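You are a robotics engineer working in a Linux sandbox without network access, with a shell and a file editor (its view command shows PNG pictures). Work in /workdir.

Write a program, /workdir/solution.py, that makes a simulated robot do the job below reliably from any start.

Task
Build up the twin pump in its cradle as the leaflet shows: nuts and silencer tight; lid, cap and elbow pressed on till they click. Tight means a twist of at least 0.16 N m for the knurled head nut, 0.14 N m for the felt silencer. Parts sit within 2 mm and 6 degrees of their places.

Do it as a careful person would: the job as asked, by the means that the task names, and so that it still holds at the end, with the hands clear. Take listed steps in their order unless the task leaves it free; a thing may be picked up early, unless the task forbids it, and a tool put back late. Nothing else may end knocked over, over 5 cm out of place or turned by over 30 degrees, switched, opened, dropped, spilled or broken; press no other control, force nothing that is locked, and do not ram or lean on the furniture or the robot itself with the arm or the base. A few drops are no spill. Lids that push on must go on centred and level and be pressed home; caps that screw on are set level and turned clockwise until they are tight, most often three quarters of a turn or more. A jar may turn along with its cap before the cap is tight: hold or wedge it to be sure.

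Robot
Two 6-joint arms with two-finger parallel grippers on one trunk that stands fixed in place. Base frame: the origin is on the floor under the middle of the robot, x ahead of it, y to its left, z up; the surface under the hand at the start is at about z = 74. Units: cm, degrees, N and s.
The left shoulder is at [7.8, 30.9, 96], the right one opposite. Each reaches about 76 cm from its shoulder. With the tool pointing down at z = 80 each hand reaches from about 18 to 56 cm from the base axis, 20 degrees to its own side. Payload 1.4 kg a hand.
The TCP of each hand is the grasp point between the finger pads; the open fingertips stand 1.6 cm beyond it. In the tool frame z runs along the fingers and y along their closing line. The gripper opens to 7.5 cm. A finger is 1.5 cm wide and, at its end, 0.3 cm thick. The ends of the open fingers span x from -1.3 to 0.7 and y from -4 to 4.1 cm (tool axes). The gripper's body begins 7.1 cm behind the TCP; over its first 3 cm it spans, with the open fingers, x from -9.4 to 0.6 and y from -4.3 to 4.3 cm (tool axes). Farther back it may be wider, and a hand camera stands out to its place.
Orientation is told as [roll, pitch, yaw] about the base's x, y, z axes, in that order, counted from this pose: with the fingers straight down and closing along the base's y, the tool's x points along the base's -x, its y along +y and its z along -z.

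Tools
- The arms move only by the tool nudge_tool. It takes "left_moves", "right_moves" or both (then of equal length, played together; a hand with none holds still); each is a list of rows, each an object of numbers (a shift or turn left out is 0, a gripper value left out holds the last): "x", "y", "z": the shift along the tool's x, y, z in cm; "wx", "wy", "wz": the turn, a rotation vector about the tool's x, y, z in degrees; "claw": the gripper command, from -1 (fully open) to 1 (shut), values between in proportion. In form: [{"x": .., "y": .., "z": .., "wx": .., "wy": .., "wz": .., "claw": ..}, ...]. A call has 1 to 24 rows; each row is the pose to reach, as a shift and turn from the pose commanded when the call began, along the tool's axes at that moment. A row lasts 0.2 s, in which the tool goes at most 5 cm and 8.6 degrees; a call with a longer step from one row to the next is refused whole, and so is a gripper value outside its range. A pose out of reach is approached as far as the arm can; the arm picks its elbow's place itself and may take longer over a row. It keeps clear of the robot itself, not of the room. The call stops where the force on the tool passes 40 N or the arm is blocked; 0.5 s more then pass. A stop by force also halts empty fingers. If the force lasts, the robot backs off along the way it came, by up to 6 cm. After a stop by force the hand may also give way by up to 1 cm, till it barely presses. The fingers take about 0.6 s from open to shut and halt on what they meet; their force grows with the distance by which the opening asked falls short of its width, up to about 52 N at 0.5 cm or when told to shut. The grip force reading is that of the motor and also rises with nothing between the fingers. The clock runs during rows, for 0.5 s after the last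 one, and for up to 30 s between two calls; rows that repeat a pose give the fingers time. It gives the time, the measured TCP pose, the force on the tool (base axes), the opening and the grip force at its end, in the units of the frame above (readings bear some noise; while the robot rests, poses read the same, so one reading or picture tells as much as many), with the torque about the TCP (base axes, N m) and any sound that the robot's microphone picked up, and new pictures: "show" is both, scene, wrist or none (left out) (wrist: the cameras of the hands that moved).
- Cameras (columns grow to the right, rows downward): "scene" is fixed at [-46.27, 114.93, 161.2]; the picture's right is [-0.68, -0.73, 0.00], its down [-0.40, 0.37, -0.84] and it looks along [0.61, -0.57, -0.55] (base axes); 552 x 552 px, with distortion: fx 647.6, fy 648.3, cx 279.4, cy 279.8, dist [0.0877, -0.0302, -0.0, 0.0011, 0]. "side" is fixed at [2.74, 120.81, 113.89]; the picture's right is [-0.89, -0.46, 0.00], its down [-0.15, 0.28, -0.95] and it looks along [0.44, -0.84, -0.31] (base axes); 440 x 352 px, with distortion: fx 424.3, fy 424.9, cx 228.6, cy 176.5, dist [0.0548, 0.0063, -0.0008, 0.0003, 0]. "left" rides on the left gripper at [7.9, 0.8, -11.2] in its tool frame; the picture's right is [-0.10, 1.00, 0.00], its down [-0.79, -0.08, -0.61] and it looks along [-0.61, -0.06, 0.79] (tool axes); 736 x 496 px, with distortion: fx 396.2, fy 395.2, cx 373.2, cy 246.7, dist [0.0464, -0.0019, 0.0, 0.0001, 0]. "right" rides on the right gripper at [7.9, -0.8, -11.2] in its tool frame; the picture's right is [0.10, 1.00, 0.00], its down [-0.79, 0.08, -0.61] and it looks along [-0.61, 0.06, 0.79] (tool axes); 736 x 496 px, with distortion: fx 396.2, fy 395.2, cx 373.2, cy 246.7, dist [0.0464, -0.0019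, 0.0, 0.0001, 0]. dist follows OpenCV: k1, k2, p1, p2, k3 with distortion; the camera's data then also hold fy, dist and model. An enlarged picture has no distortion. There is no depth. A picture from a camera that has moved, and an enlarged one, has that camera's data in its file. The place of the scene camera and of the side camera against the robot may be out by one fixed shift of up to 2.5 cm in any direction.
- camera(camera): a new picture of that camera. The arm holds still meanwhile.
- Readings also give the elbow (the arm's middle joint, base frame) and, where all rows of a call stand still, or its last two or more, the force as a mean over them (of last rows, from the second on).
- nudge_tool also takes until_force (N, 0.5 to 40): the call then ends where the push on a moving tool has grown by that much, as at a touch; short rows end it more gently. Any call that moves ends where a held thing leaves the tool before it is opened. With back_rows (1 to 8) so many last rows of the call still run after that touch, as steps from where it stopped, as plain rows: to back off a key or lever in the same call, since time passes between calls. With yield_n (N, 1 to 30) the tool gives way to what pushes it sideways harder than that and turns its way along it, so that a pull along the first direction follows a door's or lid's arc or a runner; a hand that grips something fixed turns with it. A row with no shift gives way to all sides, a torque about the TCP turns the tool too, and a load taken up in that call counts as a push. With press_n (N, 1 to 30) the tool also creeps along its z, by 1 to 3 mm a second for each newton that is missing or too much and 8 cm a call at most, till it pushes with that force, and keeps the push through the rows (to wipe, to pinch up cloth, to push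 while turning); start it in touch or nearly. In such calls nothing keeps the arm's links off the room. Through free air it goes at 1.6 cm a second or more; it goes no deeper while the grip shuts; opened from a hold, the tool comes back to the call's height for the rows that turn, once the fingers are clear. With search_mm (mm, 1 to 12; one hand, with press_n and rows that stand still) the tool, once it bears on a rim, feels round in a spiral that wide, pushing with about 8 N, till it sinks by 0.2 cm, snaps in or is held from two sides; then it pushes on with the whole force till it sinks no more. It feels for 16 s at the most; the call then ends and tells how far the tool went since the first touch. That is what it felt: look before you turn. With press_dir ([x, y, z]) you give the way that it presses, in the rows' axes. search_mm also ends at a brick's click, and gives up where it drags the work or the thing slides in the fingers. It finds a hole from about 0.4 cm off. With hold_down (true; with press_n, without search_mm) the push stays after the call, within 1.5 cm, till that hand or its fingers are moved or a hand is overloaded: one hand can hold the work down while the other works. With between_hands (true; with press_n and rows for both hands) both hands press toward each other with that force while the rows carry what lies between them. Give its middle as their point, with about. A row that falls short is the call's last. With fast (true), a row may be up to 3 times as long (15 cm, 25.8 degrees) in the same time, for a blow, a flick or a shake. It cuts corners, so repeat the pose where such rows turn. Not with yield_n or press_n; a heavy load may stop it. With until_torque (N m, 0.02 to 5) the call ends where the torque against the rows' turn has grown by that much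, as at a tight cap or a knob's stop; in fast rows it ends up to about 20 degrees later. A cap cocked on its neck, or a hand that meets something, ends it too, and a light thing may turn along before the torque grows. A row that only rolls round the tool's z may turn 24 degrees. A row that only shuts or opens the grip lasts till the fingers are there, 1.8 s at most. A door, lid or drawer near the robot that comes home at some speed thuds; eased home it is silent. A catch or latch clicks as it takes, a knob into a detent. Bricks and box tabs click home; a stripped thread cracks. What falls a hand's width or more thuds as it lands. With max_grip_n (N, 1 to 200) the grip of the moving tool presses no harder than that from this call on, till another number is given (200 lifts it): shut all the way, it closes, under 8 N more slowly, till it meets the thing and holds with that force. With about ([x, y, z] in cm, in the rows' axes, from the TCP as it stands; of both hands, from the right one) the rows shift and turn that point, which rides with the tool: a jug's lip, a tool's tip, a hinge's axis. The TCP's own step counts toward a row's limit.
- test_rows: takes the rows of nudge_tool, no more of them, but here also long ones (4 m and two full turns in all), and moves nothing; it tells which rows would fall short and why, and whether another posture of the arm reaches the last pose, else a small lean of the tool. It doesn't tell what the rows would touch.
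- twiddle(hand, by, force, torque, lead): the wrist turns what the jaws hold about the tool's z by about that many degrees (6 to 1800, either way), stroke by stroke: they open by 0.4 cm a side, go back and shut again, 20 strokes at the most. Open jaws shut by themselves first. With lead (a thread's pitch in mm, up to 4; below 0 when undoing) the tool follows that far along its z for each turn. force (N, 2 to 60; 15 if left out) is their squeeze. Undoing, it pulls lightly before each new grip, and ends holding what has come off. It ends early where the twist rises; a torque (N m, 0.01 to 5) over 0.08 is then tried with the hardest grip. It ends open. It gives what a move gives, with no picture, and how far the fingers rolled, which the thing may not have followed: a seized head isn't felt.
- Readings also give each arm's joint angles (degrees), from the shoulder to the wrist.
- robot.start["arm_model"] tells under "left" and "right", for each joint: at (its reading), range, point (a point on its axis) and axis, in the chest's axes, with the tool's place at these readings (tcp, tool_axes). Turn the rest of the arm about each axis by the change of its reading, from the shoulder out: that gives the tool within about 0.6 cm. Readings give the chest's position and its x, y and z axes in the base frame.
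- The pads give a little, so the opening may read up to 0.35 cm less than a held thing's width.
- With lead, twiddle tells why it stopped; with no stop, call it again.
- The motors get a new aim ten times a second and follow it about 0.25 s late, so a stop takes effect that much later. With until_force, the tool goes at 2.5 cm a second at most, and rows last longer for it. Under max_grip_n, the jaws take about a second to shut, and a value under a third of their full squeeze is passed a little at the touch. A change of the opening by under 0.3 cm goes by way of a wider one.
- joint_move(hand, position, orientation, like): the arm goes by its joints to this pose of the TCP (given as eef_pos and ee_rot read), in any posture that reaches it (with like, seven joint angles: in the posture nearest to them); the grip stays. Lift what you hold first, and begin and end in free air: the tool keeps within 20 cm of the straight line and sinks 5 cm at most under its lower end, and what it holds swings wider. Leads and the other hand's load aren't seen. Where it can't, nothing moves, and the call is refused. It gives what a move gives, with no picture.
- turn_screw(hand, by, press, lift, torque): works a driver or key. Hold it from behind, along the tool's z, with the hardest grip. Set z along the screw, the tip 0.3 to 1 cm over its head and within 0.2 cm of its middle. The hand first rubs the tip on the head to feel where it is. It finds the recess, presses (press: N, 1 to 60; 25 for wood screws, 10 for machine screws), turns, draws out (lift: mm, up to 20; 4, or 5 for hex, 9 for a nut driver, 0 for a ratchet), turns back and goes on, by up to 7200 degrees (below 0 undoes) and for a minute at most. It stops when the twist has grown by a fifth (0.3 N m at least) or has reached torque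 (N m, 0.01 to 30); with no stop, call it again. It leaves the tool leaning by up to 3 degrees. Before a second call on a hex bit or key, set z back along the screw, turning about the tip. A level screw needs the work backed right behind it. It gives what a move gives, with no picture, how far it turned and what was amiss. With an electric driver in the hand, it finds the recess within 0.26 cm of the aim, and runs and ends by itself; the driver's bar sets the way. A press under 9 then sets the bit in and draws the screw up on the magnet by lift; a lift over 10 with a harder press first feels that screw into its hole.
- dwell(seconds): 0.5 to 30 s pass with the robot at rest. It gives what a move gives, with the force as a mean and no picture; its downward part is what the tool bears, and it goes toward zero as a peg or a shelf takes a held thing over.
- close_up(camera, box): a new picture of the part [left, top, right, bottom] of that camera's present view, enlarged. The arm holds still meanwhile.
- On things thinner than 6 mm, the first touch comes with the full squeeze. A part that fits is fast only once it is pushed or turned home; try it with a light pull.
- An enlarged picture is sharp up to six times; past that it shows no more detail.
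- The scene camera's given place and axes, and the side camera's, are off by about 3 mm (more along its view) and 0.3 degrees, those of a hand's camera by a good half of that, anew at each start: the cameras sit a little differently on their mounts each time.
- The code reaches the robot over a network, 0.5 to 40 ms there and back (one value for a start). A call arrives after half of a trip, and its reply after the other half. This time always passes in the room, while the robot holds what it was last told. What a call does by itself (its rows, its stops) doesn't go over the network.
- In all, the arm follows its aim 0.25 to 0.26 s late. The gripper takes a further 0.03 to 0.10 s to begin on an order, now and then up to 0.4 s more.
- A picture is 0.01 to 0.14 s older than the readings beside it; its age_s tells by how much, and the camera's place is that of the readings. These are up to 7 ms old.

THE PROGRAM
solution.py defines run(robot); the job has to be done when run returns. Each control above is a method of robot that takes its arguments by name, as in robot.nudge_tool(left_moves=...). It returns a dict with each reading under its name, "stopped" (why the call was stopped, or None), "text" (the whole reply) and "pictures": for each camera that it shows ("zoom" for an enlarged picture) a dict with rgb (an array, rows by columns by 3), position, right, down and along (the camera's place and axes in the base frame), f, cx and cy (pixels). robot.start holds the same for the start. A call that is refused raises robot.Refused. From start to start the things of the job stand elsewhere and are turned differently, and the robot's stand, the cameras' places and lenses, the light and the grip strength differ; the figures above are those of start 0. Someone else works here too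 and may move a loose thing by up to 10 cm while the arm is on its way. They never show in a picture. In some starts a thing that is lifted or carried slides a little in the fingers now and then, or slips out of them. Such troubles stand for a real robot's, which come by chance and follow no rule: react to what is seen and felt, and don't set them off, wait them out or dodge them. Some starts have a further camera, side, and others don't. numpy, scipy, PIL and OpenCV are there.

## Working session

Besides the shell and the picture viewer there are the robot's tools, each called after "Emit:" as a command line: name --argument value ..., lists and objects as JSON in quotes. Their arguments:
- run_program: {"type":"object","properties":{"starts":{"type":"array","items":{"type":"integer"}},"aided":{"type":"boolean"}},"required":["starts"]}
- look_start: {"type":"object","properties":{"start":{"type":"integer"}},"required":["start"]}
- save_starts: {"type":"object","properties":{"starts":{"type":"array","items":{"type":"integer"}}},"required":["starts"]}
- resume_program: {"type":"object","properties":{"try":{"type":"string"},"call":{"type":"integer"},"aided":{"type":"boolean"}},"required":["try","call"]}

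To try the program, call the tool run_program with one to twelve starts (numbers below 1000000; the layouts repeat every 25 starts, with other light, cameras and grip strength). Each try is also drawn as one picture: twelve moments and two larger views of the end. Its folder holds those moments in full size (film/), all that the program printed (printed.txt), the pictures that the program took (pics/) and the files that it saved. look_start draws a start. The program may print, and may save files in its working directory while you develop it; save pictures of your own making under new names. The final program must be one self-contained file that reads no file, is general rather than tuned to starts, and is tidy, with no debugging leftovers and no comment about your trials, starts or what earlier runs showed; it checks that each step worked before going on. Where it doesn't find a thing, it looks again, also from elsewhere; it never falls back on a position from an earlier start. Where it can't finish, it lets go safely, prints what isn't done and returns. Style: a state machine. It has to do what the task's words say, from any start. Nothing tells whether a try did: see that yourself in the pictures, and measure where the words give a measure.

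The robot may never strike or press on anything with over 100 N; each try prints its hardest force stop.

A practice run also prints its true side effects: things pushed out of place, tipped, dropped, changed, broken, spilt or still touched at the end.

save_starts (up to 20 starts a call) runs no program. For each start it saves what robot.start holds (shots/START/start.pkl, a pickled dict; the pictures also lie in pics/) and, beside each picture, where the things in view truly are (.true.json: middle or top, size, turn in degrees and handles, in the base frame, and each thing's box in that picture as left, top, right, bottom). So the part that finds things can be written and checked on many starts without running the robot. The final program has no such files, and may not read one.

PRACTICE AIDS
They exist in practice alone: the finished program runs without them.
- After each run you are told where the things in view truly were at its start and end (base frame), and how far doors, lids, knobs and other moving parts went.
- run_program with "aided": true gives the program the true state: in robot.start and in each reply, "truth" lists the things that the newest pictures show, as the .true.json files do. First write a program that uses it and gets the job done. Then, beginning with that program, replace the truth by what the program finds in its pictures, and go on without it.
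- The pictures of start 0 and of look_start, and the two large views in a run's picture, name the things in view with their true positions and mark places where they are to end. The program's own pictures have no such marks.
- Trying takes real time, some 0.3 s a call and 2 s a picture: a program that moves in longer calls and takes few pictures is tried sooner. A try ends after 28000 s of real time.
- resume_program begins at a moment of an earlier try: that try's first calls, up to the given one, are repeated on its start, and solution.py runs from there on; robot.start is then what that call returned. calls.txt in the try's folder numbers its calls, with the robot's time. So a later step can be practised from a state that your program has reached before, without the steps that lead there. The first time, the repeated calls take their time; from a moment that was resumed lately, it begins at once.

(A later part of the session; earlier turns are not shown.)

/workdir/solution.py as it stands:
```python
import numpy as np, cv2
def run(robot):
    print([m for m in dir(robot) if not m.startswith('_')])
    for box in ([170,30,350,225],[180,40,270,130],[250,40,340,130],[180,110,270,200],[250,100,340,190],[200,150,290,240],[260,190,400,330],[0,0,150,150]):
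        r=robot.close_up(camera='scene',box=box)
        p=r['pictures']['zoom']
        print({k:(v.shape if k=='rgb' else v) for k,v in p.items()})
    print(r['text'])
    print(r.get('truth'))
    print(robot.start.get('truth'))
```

```bash
cd /workdir; ls -R runs/003_start4 | head -60; cut -c1-600 runs/003_start4/printed.txt; cat runs/003_start4/calls.txt
```

```text
runs/003_start4:
calls.txt
film
film.png
pics
printed.txt
solution.py

runs/003_start4/film:
00_0s.png
01_0s.png
02_0s.png
03_0s.png
04_0s.png
05_0s.png
06_0s.png
07_0s.png
08_0s.png
09_0s.png
10_0s.png
11_0s.png

runs/003_start4/pics:
000_left.json
000_left.png
000_right.json
000_right.png
000_scene.json
000_scene.png
000_side.json
000_side.png
001_zoom.json
001_zoom.png
002_zoom.json
002_zoom.png
003_zoom.json
003_zoom.png
004_zoom.json
004_zoom.png
005_zoom.json
005_zoom.png
006_zoom.json
006_zoom.png
007_zoom.json
007_zoom.png
008_zoom.json
008_zoom.png
['Refused', 'start']
{'position': array([  2.52,  98.12, 144.93]), 'right': array([-0.8255, -0.5644,  0.    ]), 'down': array([-0.3575,  0.523 , -0.7738]), 'along': array([ 0.4367, -0.6388, -0.6335]), 'f': 1605.7, 'cx': 331.7, 'cy': 709.6, 'age_s': 0.128, 'rgb': (552, 552, 3)}
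{'position': array([  2.52,  98.12, 144.93]), 'right': array([-0.8255, -0.5644,  0.    ]), 'down': array([-0.3575,  0.523 , -0.7738]), 'along': array([ 0.4367, -0.6388, -0.6335]), 'f': 3435.3, 'cx': 610.1, 'cy': 1464.4, 'age_s': 0.125, 'rgb': (552, 552, 3)}
{'position': array([  2.52,  98.12, 144.93]), 'right': array([-0.8255, -0.5644,  0.    ]), 'down': array([-0.3575,  0.523 , -0.7738]), 'along': array([ 0.4367, -0.6388, -0.6335]), 'f': 3432.3, 'cx': 180.6, 'cy': 1463.8, 'age_s': 0.122, 'rgb': (552, 552, 3)}
{'position': array([  2.52,  98.12, 144.93]), 'right': array([-0.8255, -0.5644,  0.    ]), 'down': array([-0.3575,  0.523 , -0.7738]), 'along': array([ 0.4367, -0.6388, -0.6335]), 'f': 3423.0, 'cx': 609.8, 'cy': 1038.8, 'age_s': 0.119, 'rgb': (552, 552, 3)}
{'position': array([  2.52,  98.12, 144.93]), 'right': array([-0.8255, -0.5644,  0.    ]), 'down': array([-0.3575,  0.523 , -0.7738]), 'along': array([ 0.4367, -0.6388, -0.6335]), 'f': 3420.0, 'cx': 180.4, 'cy': 1098.9, 'age_s': 0.125, 'rgb': (552, 552, 3)}
{'position': array([  2.52,  98.12, 144.93]), 'right': array([-0.8255, -0.5644,  0.    ]), 'down': array([-0.3575,  0.523 , -0.7738]), 'along': array([ 0.4367, -0.6388, -0.6335]), 'f': 3413.8, 'cx': 486.8, 'cy': 794.4, 'age_s': 0.112, 'rgb': (552, 552, 3)}
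{'position': array([  2.52,  98.12, 144.93]), 'right': array([-0.8255, -0.5644,  0.    ]), 'down': array([-0.3575,  0.523 , -0.7738]), 'along': array([ 0.4367, -0.6388, -0.6335]), 'f': 2196.0, 'cx': 76.9, 'cy': 353.7, 'age_s': 0.119, 'rgb': (552, 552, 3)}
{'position': array([  2.52,  98.12, 144.93]), 'right': array([-0.8255, -0.5644,  0.    ]), 'down': array([-0.3575,  0.523 , -0.7738]), 'along': array([ 0.4367, -0.6388, -0.6335]), 'f': 2089.0, 'cx': 1028.4, 'cy': 1028.2, 'age_s': 0.116, 'rgb': (552, 552, 3)}
3.76 times; it has an f, cx and cy of its own
[{'name': 'twin cylinder sleeve', 'centre': [50.2, 72.6, 75.6], 'size': [5.0, 5.0, 3.2], 'yaw': -46.0, 'tilt': 0, 'foot_top_z': [74.0, 77.2]}, {'name': 'pegged valve plate', 'centre': [42.4, 39.4, 74.8], 'size': [5.6, 8.8, 1.7], 'yaw': -164.0, 'tilt': 0, 'foot_top_z': [74.0, 75.7]}, {'name': 'reed valve', 'centre': [52.4, 34.9, 74.4], 'size': [3.0, 3.4, 0.8], 'yaw': -16.0, 'tilt': 0, 'foot_top_z': [74.0, 74.8]}, {'name': 'head gasket', 'centre': [40.6, 62.9, 75.8], 'size': [5.6, 8.8, 0.3], 'yaw': -88.0, 'tilt': 0, 'foot_top_z': [75.7, 76.0]}, {'name': 'black intake head', 'centre': [56.7, 62.6
[{'name': 'twin cylinder sleeve', 'centre': [50.2, 72.6, 75.6], 'size': [5.0, 5.0, 3.2], 'yaw': -46.0, 'tilt': 0, 'foot_top_z': [74.0, 77.2]}, {'name': 'pegged valve plate', 'centre': [42.4, 39.4, 74.8], 'size': [5.6, 8.8, 1.7], 'yaw': -164.0, 'tilt': 0, 'foot_top_z': [74.0, 75.7]}, {'name': 'reed valve', 'centre': [52.4, 34.9, 74.4], 'size': [3.0, 3.4, 0.8], 'yaw': -16.0, 'tilt': 0, 'foot_top_z': [74.0, 74.8]}, {'name': 'head gasket', 'centre': [40.6, 62.9, 75.8], 'size': [5.6, 8.8, 0.3], 'yaw': -88.0, 'tilt': 0, 'foot_top_z': [75.7, 76.0]}, {'name': 'black intake head', 'centre': [56.7, 62.6
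1 0.1 s close_up
2 0.1 s close_up
3 0.1 s close_up
4 0.2 s close_up
5 0.2 s close_up
6 0.2 s close_up
7 0.3 s close_up
8 0.3 s close_up
```

View /workdir/runs/003_start4/film.png

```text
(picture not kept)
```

```bash
cd /workdir; mkdir -p tools; cat > tools/mont.py <<'E'
#!/usr/bin/env python3
"""mont.py out cols [scale] files..."""
import sys
from PIL import Image, ImageDraw
out=sys.argv[1]; cols=int(sys.argv[2]); a=sys.argv[3:]
sc=1.0
try: sc=float(a[0]); a=a[1:]
except: pass
ims=[Image.open(f).convert('RGB') for f in a]
ims=[i.resize((int(i.width*sc),int(i.height*sc)),Image.LANCZOS) for i in ims]
w=max(i.width for i in ims);h=max(i.height for i in ims)
W=Image.new('RGB',(w*cols,h*((len(ims)+cols-1)//cols)))
for k,i in enumerate(ims):
    W.paste(i,((k%cols)*w,(k//cols)*h)); ImageDraw.Draw(W).text(((k%cols)*w+3,(k//cols)*h+3),a[k].split('/')[-1],fill=(255,255,0))
W.save(out)
E
chmod +x tools/mont.py; tools/mont.py /tmp/m.png 3 runs/003_start4/pics/00[2-7]_zoom.png
```

```text
(no output)
```

View /tmp/m.png

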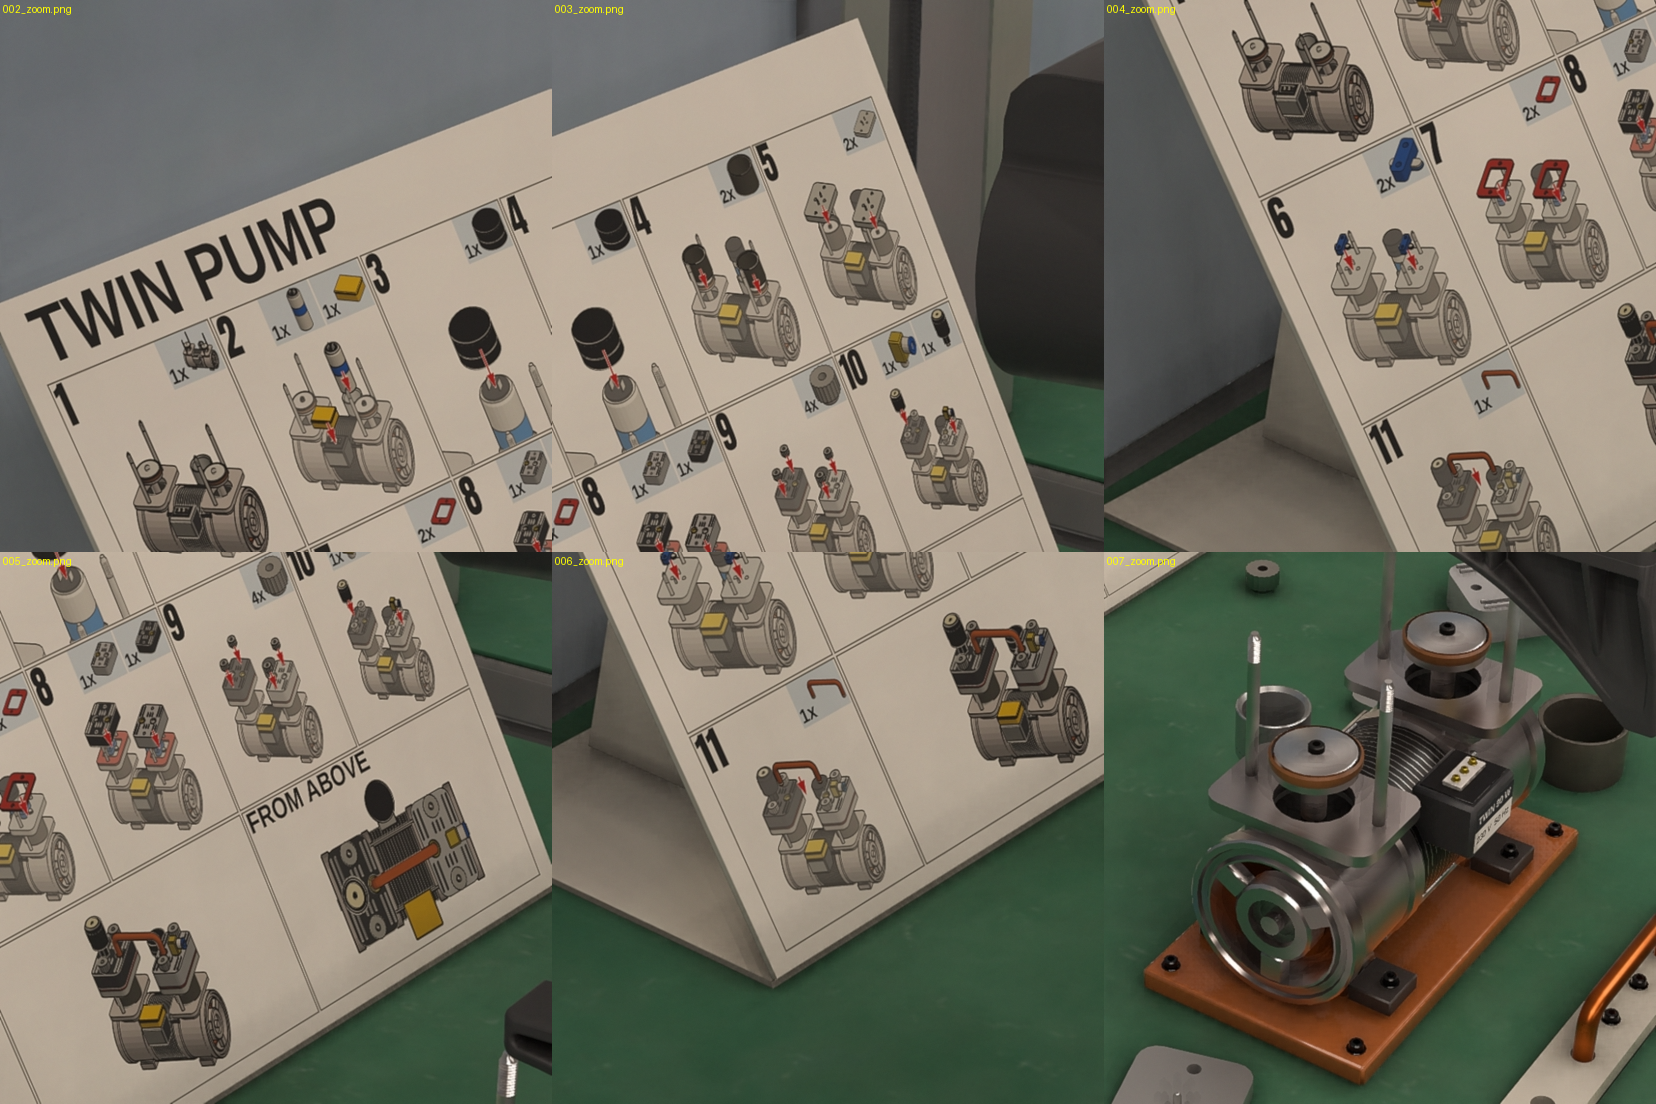

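```bash
cd /workdir; python3 -c "
import json,pickle,numpy as np
allp={}
for s in range(25):
    st=pickle.load(open(f'shots/{s}/start.pkl','rb'))
    t=json.load(open(f'shots/{s}/pics/000_scene.true.json'))['things']
    p=[x for x in t if 'pipe' in x['name']][0]
    g=[x for x in t if 'gasket' in x['name']]
    print(s,p['centre'],p['yaw'],[(x['centre'],x['yaw']) for x in g], st['left_eef_pos'],st['right_eef_pos'],st['pictures']['scene']['position'],round(st['pictures']['scene']['f']),round(st['pictures']['left']['f']),st['chest position'])
    for i,x in enumerate(t): allp.setdefault((i,x['name']),[]).append(x['centre'][:2])
for k,v in allp.items():
    v=np.array(v); sh=np.where(v[:,1:]>0,30,-30)
    r=np.hypot(v[:,0]-6,v[:,1]-30); r2=np.hypot(v[:,0]-6,v[:,1]+30)
    print(k,len(v),v.min(0),v.max(0),'rL',r.min().round(),r.max().round(),'rR',r2.min().round(),r2.max().round(), 'best',np.minimum(r,r2).max().round())
"
```

```text
0 [24.0, 26.0, 76.4] -90.0 [([35.5, 68.0, 75.8], -90.0), ([52.0, -16.0, 75.8], -90.0)] [27.33, 42.51, 101.31] [39.65, -30.37, 88.48] [-46.27 114.93 161.2 ] 648 396 [0.0, -0.0, 96.01]
1 [29.0, 31.0, 76.4] -90.0 [([40.5, 73.0, 75.8], -90.0), ([57.0, -11.0, 75.8], -90.0)] [28.89, 38.05, 101.27] [39.79, -30.44, 88.43] [ 75.28  69.41 175.02] 445 396 [-0.01, -0.01, 96.0]
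2 [29.0, 21.0, 76.4] -90.0 [([40.5, 63.0, 75.8], -90.0), ([57.0, -21.0, 75.8], -90.0)] [25.01, 33.73, 101.16] [39.71, -30.17, 88.44] [ 76.56  87.27 154.31] 523 396 [0.01, 0.01, 96.0]
3 [29.0, 21.0, 76.4] -90.0 [([40.5, 63.0, 75.8], -90.0), ([57.0, -21.0, 75.8], -90.0)] [25.96, 29.92, 101.18] [39.8, -30.18, 88.43] [ -0.58  98.36 203.16] 722 396 [-0.01, 0.01, 95.99]
4 [29.0, 21.0, 76.4] -90.0 [([40.6, 62.9, 75.8], -88.0), ([57.0, -21.0, 75.8], -90.0)] [25.51, 30.49, 101.24] [39.89, -30.33, 88.49] [  2.52  98.12 144.93] 556 396 [-0.01, 0.01, 96.01]
5 [29.0, 31.0, 76.4] -90.0 [([40.5, 73.0, 75.8], -90.0), ([57.0, -11.0, 75.8], -90.0)] [25.95, 34.61, 101.23] [39.95, -30.37, 88.48] [  3.87 129.82 187.49] 730 396 [0.01, -0.0, 96.0]
6 [29.0, 21.0, 76.4] -90.0 [([40.4, 62.9, 75.8], -91.0), ([57.0, -21.0, 75.8], -90.0)] [29.13, 33.7, 101.27] [40.08, -30.47, 88.42] [ 73.28 106.26 145.5 ] 523 396 [-0.0, -0.01, 96.01]
7 [29.0, 21.0, 76.4] -90.0 [([40.5, 63.0, 75.8], -90.0), ([56.7, -21.0, 75.8], -92.0)] [29.69, 31.13, 101.32] [39.82, -30.13, 88.41] [ 52.59  92.64 169.56] 495 396 [-0.0, 0.01, 96.0]
8 [29.0, -29.0, 76.4] -90.0 [([40.5, 13.0, 75.8], -90.0), ([57.0, -71.0, 75.8], -90.0)] [30.72, 30.05, 101.26] [30.1, -34.63, 101.27] [  0.72  28.31 170.72] 558 396 [0.01, -0.0, 96.01]
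9 [29.0, 21.0, 76.4] -90.0 [([40.5, 63.0, 75.8], -90.0), ([57.0, -21.0, 75.8], -90.0)] [28.83, 32.42, 101.24] [39.96, -30.41, 88.47] [  4.81 105.04 153.19] 549 396 [-0.01, 0.0, 96.02]
10 [24.0, 26.0, 76.4] -90.0 [([35.5, 68.0, 75.8], -90.0), ([52.0, -16.0, 75.8], -90.0)] [25.44, 30.56, 101.24] [39.91, -30.37, 88.5] [ 67.21 108.51 145.42] 508 396 [0.0, 0.01, 96.01]
11 [29.0, 26.0, 76.4] -90.0 [([40.9, 68.0, 75.8], -89.0), ([57.0, -16.0, 75.8], -90.0)] [25.9, 30.13, 101.27] [40.07, -30.43, 88.52] [  3.6   97.12 153.86] 555 396 [-0.02, -0.0, 96.0]
12 [29.0, 21.0, 76.4] -90.0 [([40.5, 63.0, 75.8], -90.0), ([57.0, -21.0, 75.8], -90.0)] [28.76, 31.61, 101.33] [39.85, -30.21, 88.42] [  1.95 -28.73 171.57] 506 396 [-0.0, 0.01, 96.01]
13 [29.0, 21.0, 76.4] -90.0 [([40.5, 63.0, 75.8], -90.0), ([57.0, -21.0, 75.8], -90.0)] [26.85, 39.7, 101.32] [39.69, -30.39, 88.46] [ 61.67  98.15 199.64] 674 396 [0.01, -0.01, 96.0]
14 [24.0, 26.0, 76.4] -90.0 [([35.5, 68.0, 75.8], -90.0), ([52.2, -16.0, 75.8], -93.0)] [30.5, 46.34, 101.4] [39.72, -30.17, 88.42] [ 63.79 -59.99 200.5 ] 578 396 [0.01, 0.01, 96.01]
15 [29.0, 21.0, 76.4] -90.0 [([40.5, 63.0, 75.8], -90.0), ([57.0, -21.0, 75.8], -90.0)] [26.93, 39.66, 101.27] [39.98, -30.38, 88.49] [ 44.63 102.22 140.62] 531 396 [0.0, -0.0, 95.99]
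16 [24.0, 26.0, 76.4] -90.0 [([35.5, 68.0, 75.8], -90.0), ([52.0, -16.0, 75.8], -90.0)] [27.7, 34.5, 101.29] [39.76, -30.17, 88.39] [ 17.13 -37.   169.61] 581 396 [-0.01, 0.01, 96.01]
17 [29.0, -29.0, 76.4] -90.0 [([40.5, 13.0, 75.8], -90.0), ([57.0, -71.0, 75.8], -90.0)] [27.25, 3.42, 101.36] [30.92, -24.76, 101.31] [  14.07 -148.23  164.41] 667 396 [0.0, -0.0, 95.98]
18 [24.0, 26.0, 76.4] -90.0 [([35.5, 68.0, 75.8], -90.0), ([52.0, -16.0, 75.8], -90.0)] [25.92, 30.02, 101.25] [39.87, -30.36, 88.47] [ 16.43 110.61 151.78] 500 396 [0.0, -0.0, 95.99]
19 [29.0, 21.0, 76.4] -90.0 [([40.5, 63.0, 75.8], -90.0), ([57.0, -21.0, 75.8], -90.0)] [25.81, 30.05, 101.21] [40.08, -30.43, 88.4] [ 20.09 -43.4  172.49] 504 396 [0.0, -0.0, 96.0]
20 [29.0, 21.0, 76.4] -90.0 [([40.5, 63.0, 75.8], -90.0), ([56.6, -21.0, 75.8], -92.0)] [29.51, 26.11, 101.29] [40.04, -30.4, 88.53] [ -7.89 124.77 160.25] 730 396 [0.01, 0.01, 95.99]
21 [29.0, 21.0, 76.4] -90.0 [([40.5, 63.0, 75.8], -90.0), ([57.0, -21.0, 75.8], -90.0)] [25.88, 34.74, 101.26] [40.02, -30.41, 88.49] [ 64.35 134.39 163.  ] 700 396 [0.0, -0.0, 96.0]
22 [24.0, 26.0, 76.4] -90.0 [([35.5, 68.0, 75.8], -90.0), ([52.0, -16.0, 75.8], -90.0)] [27.32, 32.81, 101.27] [39.46, -29.74, 88.54] [  3.41 -24.19 175.93] 511 396 [0.0, 0.02, 95.99]
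23 [29.0, 21.0, 76.4] -90.0 [([40.5, 63.0, 75.8], -90.0), ([57.0, -21.0, 75.8], -90.0)] [28.34, 33.4, 101.26] [39.93, -30.42, 88.45] [  1.63 -23.91 179.18] 542 396 [0.01, -0.01, 96.0]
24 [29.0, 26.0, 76.4] -90.0 [([40.5, 68.0, 75.8], -90.0), ([57.0, -16.0, 75.8], -90.0)] [24.59, 33.7, 101.24] [39.91, -29.63, 88.52] [ 76.55  88.72 165.6 ] 486 396 [0.01, -0.0, 95.99]
(0, 'twin cylinder sleeve') 25 [20.4 -8.5] [66.1 72.6] rL 23.0 61.0 rR 29.0 112.0 best 61.0
(1, 'pegged valve plate') 25 [33.3 -8.8] [70.1 60.7] rL 29.0 66.0 rR 41.0 99.0 best 66.0
(2, 'reed valve') 24 [24.1 -0.2] [64.4 67.3] rL 27.0 60.0 rR 39.0 106.0 best 60.0
(3, 'head gasket') 24 [35.5 13. ] [40.9 73. ] rL 38.0 55.0 rR 55.0 109.0 best 55.0
(4, 'black intake head') 24 [33.5 -8.5] [73.4 76.8] rL 32.0 78.0 rR 70.0 118.0 best 74.0
(5, 'twin cylinder sleeve') 24 [ 22.3 -70.5] [69.  38.1] rL 39.0 102.0 rR 31.0 89.0 best 63.0
(6, 'pegged valve plate') 24 [ 23.  -55.3] [70.9 26.1] rL 25.0 101.0 rR 24.0 86.0 best 65.0
(7, 'reed valve') 24 [ 19.2 -54. ] [61.7 39.1] rL 28.0 93.0 rR 18.0 80.0 best 56.0
(8, 'head gasket') 24 [ 52. -71.] [ 57. -11.] rL 65.0 113.0 rR 48.0 65.0 best 65.0
(9, 'silver outlet head') 24 [ 19.5 -63.4] [56.7  1.6] rL 34.0 95.0 rR 23.0 58.0 best 58.0
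(10, 'copper link pipe') 24 [ 24. -29.] [29. 31.] rL 18.0 63.0 rR 23.0 65.0 best 25.0
(11, 'twin pump capacitor') 24 [ 21.  -23.7] [68.8 76.9] rL 17.0 75.0 rR 53.0 113.0 best 66.0
(12, 'knurled head nut') 25 [22.6  6.8] [64.4 79.1] rL 19.0 64.0 rR 61.0 116.0 best 64.0
(13, 'knurled head nut') 25 [ 22.1 -11.1] [73.7 75.8] rL 26.0 74.0 rR 33.0 118.0 best 74.0
(14, 'knurled head nut') 25 [ 19.3 -77.8] [64.6 26.1] rL 28.0 114.0 rR 20.0 66.0 best 65.0
(15, 'knurled head nut') 24 [ 19.6 -82.9] [63.5 33.5] rL 37.0 123.0 rR 19.0 78.0 best 71.0
(2, 'head gasket') 1 [40.5 63. ] [40.5 63. ] rL 48.0 48.0 rR 99.0 99.0 best 48.0
(3, 'black intake head') 1 [69.6 53.3] [69.6 53.3] rL 68.0 68.0 rR 105.0 105.0 best 68.0
(4, 'twin cylinder sleeve') 1 [62.   6.4] [62.   6.4] rL 61.0 61.0 rR 67.0 67.0 best 61.0
(5, 'pegged valve plate') 1 [29.   3.6] [29.   3.6] rL 35.0 35.0 rR 41.0 41.0 best 35.0
(6, 'reed valve') 1 [ 27.5 -23.2] [ 27.5 -23.2] rL 57.0 57.0 rR 23.0 23.0 best 23.0
(7, 'head gasket') 1 [ 57. -21.] [ 57. -21.] rL 72.0 72.0 rR 52.0 52.0 best 52.0
(8, 'silver outlet head') 1 [53.8 -7.2] [53.8 -7.2] rL 61.0 61.0 rR 53.0 53.0 best 53.0
(9, 'copper link pipe') 1 [29. 21.] [29. 21.] rL 25.0 25.0 rR 56.0 56.0 best 25.0
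(10, 'twin pump capacitor') 1 [64.7 29.5] [64.7 29.5] rL 59.0 59.0 rR 84.0 84.0 best 59.0
(11, 'knurled head nut') 1 [42.5 38.6] [42.5 38.6] rL 37.0 37.0 rR 78.0 78.0 best 37.0
(15, 'felt silencer') 1 [40.7 47.5] [40.7 47.5] rL 39.0 39.0 rR 85.0 85.0 best 39.0
```

Emit:
look_start --start 2

```text
time_s: 0.0
left_eef_pos: [25.01, 33.73, 101.16]
left_ee_rot: [-0.6, -0.1, -0.8]
left_wrist_force: [0.8, -0.8, -0.8]
left_ft_torque: [-0.02, 0.01, -0.01]
left_width: 7.52
left_finger_force: 0.0
left_joint angles: [-9.4, -7.3, 0.0, 104.2, 83.1, 89.4, -10.1]
left_elbow: [4.82, 29.94, 121.72]
right_eef_pos: [39.71, -30.17, 88.44]
right_ee_rot: [0.2, -0.2, 0.0]
right_wrist_force: [-0.3, 0.4, -0.2]
right_ft_torque: [0.03, -0.01, 0.0]
right_width: 7.5
right_finger_force: 0.0
right_joint angles: [-0.4, 26.6, 0.0, 93.5, 59.7, 89.8, -0.3]
right_elbow: [19.83, -30.19, 119.72]
chest position: [0.01, 0.01, 96.0]
chest axes: [[1.0, 0.0, 0.0], [0.0, 1.0, 0.0], [0.0, 0.0, 1.0]]
pictures: runs/004_start2/pics/000_scene.png, runs/004_start2/pics/000_right.png, runs/004_start2/pics/000_left.png, runs/004_start2/pics/000_side.png
```

```bash
cd /workdir; tools/mont.py /tmp/m.png 2 1.2 runs/004_start2/pics/000_scene.png runs/004_start2/pics/000_left.png shots/8/pics/000_scene.png shots/17/pics/000_scene.png
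```

```text
(no output)
```

View /tmp/m.png

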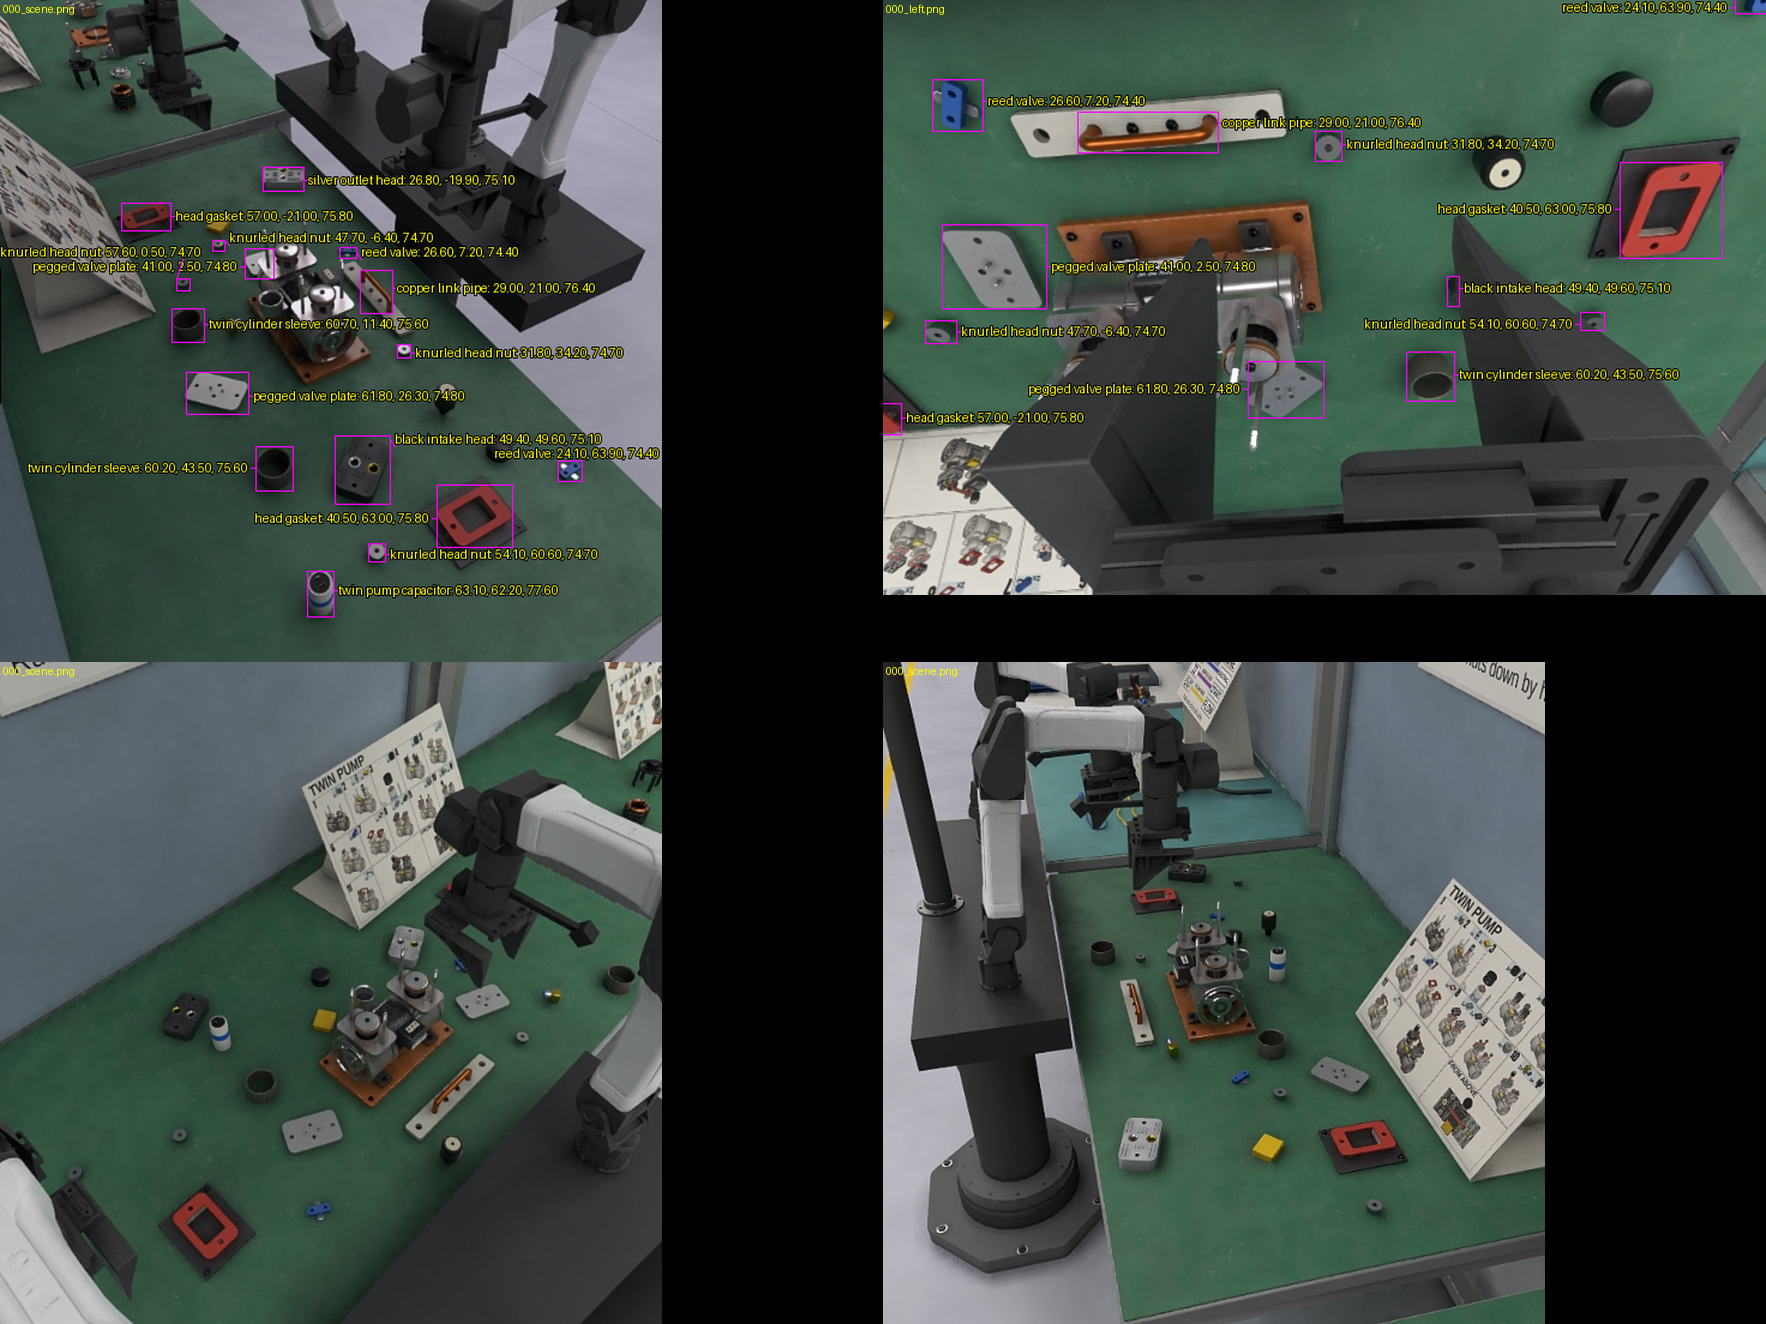

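```bash
cd /workdir; cat > devlib.py <<'E'
import numpy as np, cv2, time, pickle, os
from scipy.spatial.transform import Rotation as Rot
R0=np.diag([-1.,1,-1])
def rot_rpy(r): return Rot.from_euler('xyz',r,degrees=True).as_matrix()@R0
def rpy_of(R): return Rot.from_matrix(R@R0).as_euler('xyz',degrees=True)
def rv(R): return Rot.from_matrix(R).as_rotvec(degrees=True)
def rm(v): return Rot.from_rotvec(v,degrees=True).as_matrix()
class Arm:
    def __init__(s,robot,side,log):
        s.r=robot; s.side=side; s.log=log; s.take(robot.start); s.cp=s.p.copy(); s.cR=s.R.copy()
    def take(s,d):
        s.last=d
        s.p=np.array(d[s.side+'_eef_pos']); s.R=rot_rpy(d[s.side+'_ee_rot']); s.q=np.array(d[s.side+'_joint angles'])
        s.w=d[s.side+'_width']; s.f=np.array(d[s.side+'_wrist_force'])
    def go(s,p,R=None,claw=None,step=3.0,hold=0,**kw):
        p=np.array(p,float); R=s.cR if R is None else R
        d=s.cR.T@(p-s.cp); w=rv(s.cR.T@R)
        n=max(1,int(np.ceil(max(np.linalg.norm(d)/step,np.linalg.norm(w)/8.0))))
        if n+hold>24:
            s.go(s.cp+(p-s.cp)/2,s.cR@rm(w/2),claw,step); return s.go(p,R,claw,step,hold,**kw)
        rows=[]
        for i in list(range(1,n+1))+[n]*hold:
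            a=i/n; r=dict(zip(('x','y','z','wx','wy','wz'),map(float,np.r_[d*a,w*a])))
            if claw is not None: r['claw']=claw
            rows.append(r)
        out=s.r.nudge_tool(**{s.side+'_moves':rows},**kw)
        s.cp=p; s.cR=R; s.take(out); s.log.append(out)
        return out
    def pic(s):
        out=s.r.camera(camera=s.side); out['q']=s.q; out['side']=s.side; s.log.append(out); return out['pictures'][s.side]
    def zoom(s,box):
        out=s.r.close_up(camera=s.side,box=box); out['q']=s.q; out['side']=s.side; s.log.append(out); return out['pictures']['zoom']
E
cat devlib.py > solution.py; cat >> solution.py <<'E'
def run(robot):
    print(os.getcwd(), os.path.exists('/workdir/devlib.py'), os.cpu_count())
    log=[]
    L=Arm(robot,'left',log)
    t=time.time()
    def rep(tag):
        nonlocal t
        print(tag,'cmd',L.cp.round(2),'err',(L.p-L.cp).round(2),rv(L.R@L.cR.T).round(1),'q',L.q,'f',L.f,'t',L.last['time_s'],'real',round(time.time()-t,1)); t=time.time()
    o=L.go([40,21,101],rot_rpy([0,0,0]),show='wrist'); rep('a'); print(o['text']); print(list(o.keys()))
    o=L.r.dwell(seconds=1); L.take(o); rep('dwell')
    for k in range(8):
        L.go(L.cp+[0.1,0,0]); rep('x+')
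    for k in range(8):
        L.go(L.cp+[-0.1,0,0]); rep('x-')
    for k in range(8):
        L.go(L.cp+[0,0.1,0]); rep('y+')
    for k in range(8):
        L.go(L.cp+[0,-0.1,0]); rep('y-')
    for k in range(8):
        L.go(L.cp+[0,0,0.2]); rep('z+')
    for k in range(8):
        L.go(L.cp+[0,0,-0.2]); rep('z-')
    L.pic(); rep('pic')
    L.zoom([250,100,500,300]); rep('zoom')
    o=L.r.camera(camera='left'); print(o['text'], list(o.keys()))
    for p,r in (([46,21,99],[0,20,0]),([50,21,99],[0,35,0]),([44,28,98],[0,0,-50]),([44,14,98],[0,0,50]),([46,21,96],[0,0,0])):
        o=L.go(p,rot_rpy(r),show='wrist'); rep('v'); print(o['stopped'])
    pickle.dump(log,open('log.pkl','wb'))
E
```

```text
(no output)
```

Emit:
run_program --starts '[2]'

```text
start 2: the program ran to its end; ended at 49 s after 58 calls; force stops 0; side effects: none; picture: runs/005_start2/film.png
truly, at the start (base frame, cm): twin cylinder sleeve middle [60.2, 43.5, 75.6], turned 71.0 degrees; pegged valve plate middle [61.8, 26.3, 74.8], turned 43.0 degrees; reed valve middle [24.1, 63.9, 74.4], turned 94.0 degrees; head gasket middle [40.5, 63.0, 75.8], turned -90.0 degrees; black intake head middle [49.4, 49.6, 75.1], turned 129.0 degrees; twin cylinder sleeve middle [60.7, 11.4, 75.6], turned -19.0 degrees; pegged valve plate middle [41.0, 2.5, 74.8], turned -96.0 degrees; reed valve middle [26.6, 7.2, 74.4], turned 57.0 degrees; head gasket middle [57.0, -21.0, 75.8], turned -90.0 degrees; silver outlet head middle [26.8, -19.9, 75.1], turned 62.0 degrees; copper link pipe middle [29.0, 21.0, 76.4], turned -90.0 degrees; twin pump capacitor middle [63.1, 62.2, 77.6], turned 97.0 degrees; knurled head nut middle [31.8, 34.2, 74.7], turned 147.0 degrees; knurled head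 nut middle [54.1, 60.6, 74.7], turned 68.0 degrees; knurled head nut middle [57.6, 0.5, 74.7], turned -123.0 degrees; knurled head nut middle [47.7, -6.4, 74.7], turned 75.0 degrees
truly, at the end (base frame, cm): twin cylinder sleeve middle [60.2, 43.5, 75.6], turned 71.0 degrees; pegged valve plate middle [61.8, 26.3, 74.8], turned 43.0 degrees; reed valve middle [24.1, 63.9, 74.4], turned 94.0 degrees; head gasket middle [40.5, 63.0, 75.8], turned -90.0 degrees; black intake head middle [49.4, 49.6, 75.1], turned 129.0 degrees; twin cylinder sleeve middle [60.7, 11.4, 75.6], turned -19.0 degrees; pegged valve plate middle [41.0, 2.5, 74.8], turned -96.0 degrees; reed valve middle [26.6, 7.2, 74.4], turned 57.0 degrees; head gasket middle [57.0, -21.0, 75.8], turned -90.0 degrees; silver outlet head middle [26.8, -19.9, 75.1], turned 62.0 degrees; copper link pipe middle [29.0, 21.0, 76.4], turned -90.0 degrees; twin pump capacitor middle [63.1, 62.2, 77.6], turned 97.0 degrees; knurled head nut middle [31.8, 34.2, 74.7], turned 147.0 degrees; knurled head nut middle [54.1, 60.6, 74.7], turned 68.0 degrees; knurled head nut middle [57.6, 0.5, 74.7], turned -123.0 degrees; knurled head nut middle [47.7, -6.4, 74.7], turned 75.0 degrees
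7] t 32.1 real 1.1
z+ cmd [ 40.   21.  102.4] err [-0.83  0.69 -1.68] [-0.5 -0.1 -0. ] q [12.3 26.3  0.  65.8 87.7 89.5 12.2] f [-0.6  0.7 -1.7] t 32.8 real 0.5
z+ cmd [ 40.   21.  102.6] err [-0.84  0.68 -1.77] [-0.6 -0.2 -0. ] q [12.3 26.1  0.  65.8 87.7 89.5 12.2] f [ 2.4 -0.1 -1.2] t 33.6 real 0.6
z- cmd [ 40.   21.  102.4] err [-0.83  0.68 -1.57] [-0.6 -0.3 -0. ] q [12.3 26.1  0.  65.9 87.6 89.5 12.2] f [ 3.6 -0.2 -0.2] t 34.3 real 0.6
z- cmd [ 40.   21.  102.2] err [-0.83  0.68 -1.38] [-0.6 -0.3 -0. ] q [12.3 26.1  0.  65.9 87.6 89.5 12.2] f [ 4.5 -1.5  0. ] t 35.0 real 0.6
z- cmd [ 40.  21. 102.] err [-0.82  0.69 -1.18] [-0.6 -0.3 -0. ] q [12.3 26.1  0.  65.9 87.6 89.5 12.2] f [ 4.9 -0.9  3.1] t 35.8 real 0.6
z- cmd [ 40.   21.  101.8] err [-0.91  0.66 -1.21] [-0.5  0.  -0.1] q [12.3 26.   0.  66.5 87.3 89.5 12.2] f [ 6.5 -0.8  3.2] t 36.5 real 0.5
z- cmd [ 40.   21.  101.6] err [-0.89  0.65 -1.24] [-0.5  0.  -0.1] q [12.3 26.   0.  67.1 86.8 89.5 12.2] f [ 5.6 -1.9  3.3] t 37.3 real 1.1
z- cmd [ 40.   21.  101.4] err [-0.9   0.68 -1.3 ] [-0.5  0.1 -0.1] q [12.3 26.   0.  67.7 86.3 89.5 12.2] f [ 5.8 -1.3  1.9] t 38.0 real 0.5
z- cmd [ 40.   21.  101.2] err [-0.91  0.67 -1.24] [-0.5  0.1 -0.1] q [12.3 25.9  0.  68.2 85.9 89.5 12.2] f [ 6.7 -0.7  2.5] t 38.8 real 0.7
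z- cmd [ 40.  21. 101.] err [-0.89  0.67 -1.36] [-0.5  0.1 -0.1] q [12.3 25.9  0.  69.  85.2 89.5 12.2] f [ 7.2 -0.1  2.7] t 39.5 real 0.7
pic cmd [ 40.  21. 101.] err [-0.89  0.67 -1.36] [-0.5  0.1 -0.1] q [12.3 25.9  0.  69.  85.2 89.5 12.2] f [ 7.2 -0.1  2.7] t 39.5 real 1.6
zoom cmd [ 40.  21. 101.] err [-0.89  0.67 -1.36] [-0.5  0.1 -0.1] q [12.3 25.9  0.  69.  85.2 89.5 12.2] f [ 7.2 -0.1  2.7] t 39.5 real 1.5
taken ['stopped', 'text', 'taken', 'pictures']
v cmd [46. 21. 99.] err [-6.31  0.64  1.02] [ -0.5 -19.3   0.2] q [12.1 28.2  0.  64.9 87.6 89.4 12.2] f [-6.9  1.  -3.5] t 40.5 real 3.8
None
v cmd [50. 21. 99.] err [-10.3    0.63   1.02] [ -0.5 -34.4   0.3] q [12.1 28.1  0.  64.9 87.5 89.4 12.2] f [-7.1  0.8 -3.4] t 41.2 real 2.2
None
v cmd [44. 28. 98.] err [-8.52  0.6  -2.44] [  0.1 -33.3   0.5] q [ 12.  -16.8   0.  129.8  34.3  96.7 -39.6] f [ 6.8 -4.   3.5] t 43.4 real 2.8
None
v cmd [44. 14. 98.] err [-8.64  0.67 -2.13] [ -0.8 -34.1  -0.3] q [ 27.6 -11.8   0.  125.5  35.  104.3  73.2] f [-1.9  1.3  0.8] t 46.6 real 3.3
None
v cmd [46. 21. 96.] err [-8.39  0.82 -1.36] [  0.1 -33.3   0.6] q [ 17.4  -7.    0.  122.1  32.9  99.7  15.2] f [-8.   2.  -3.9] t 48.5 real 2.7
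None
```

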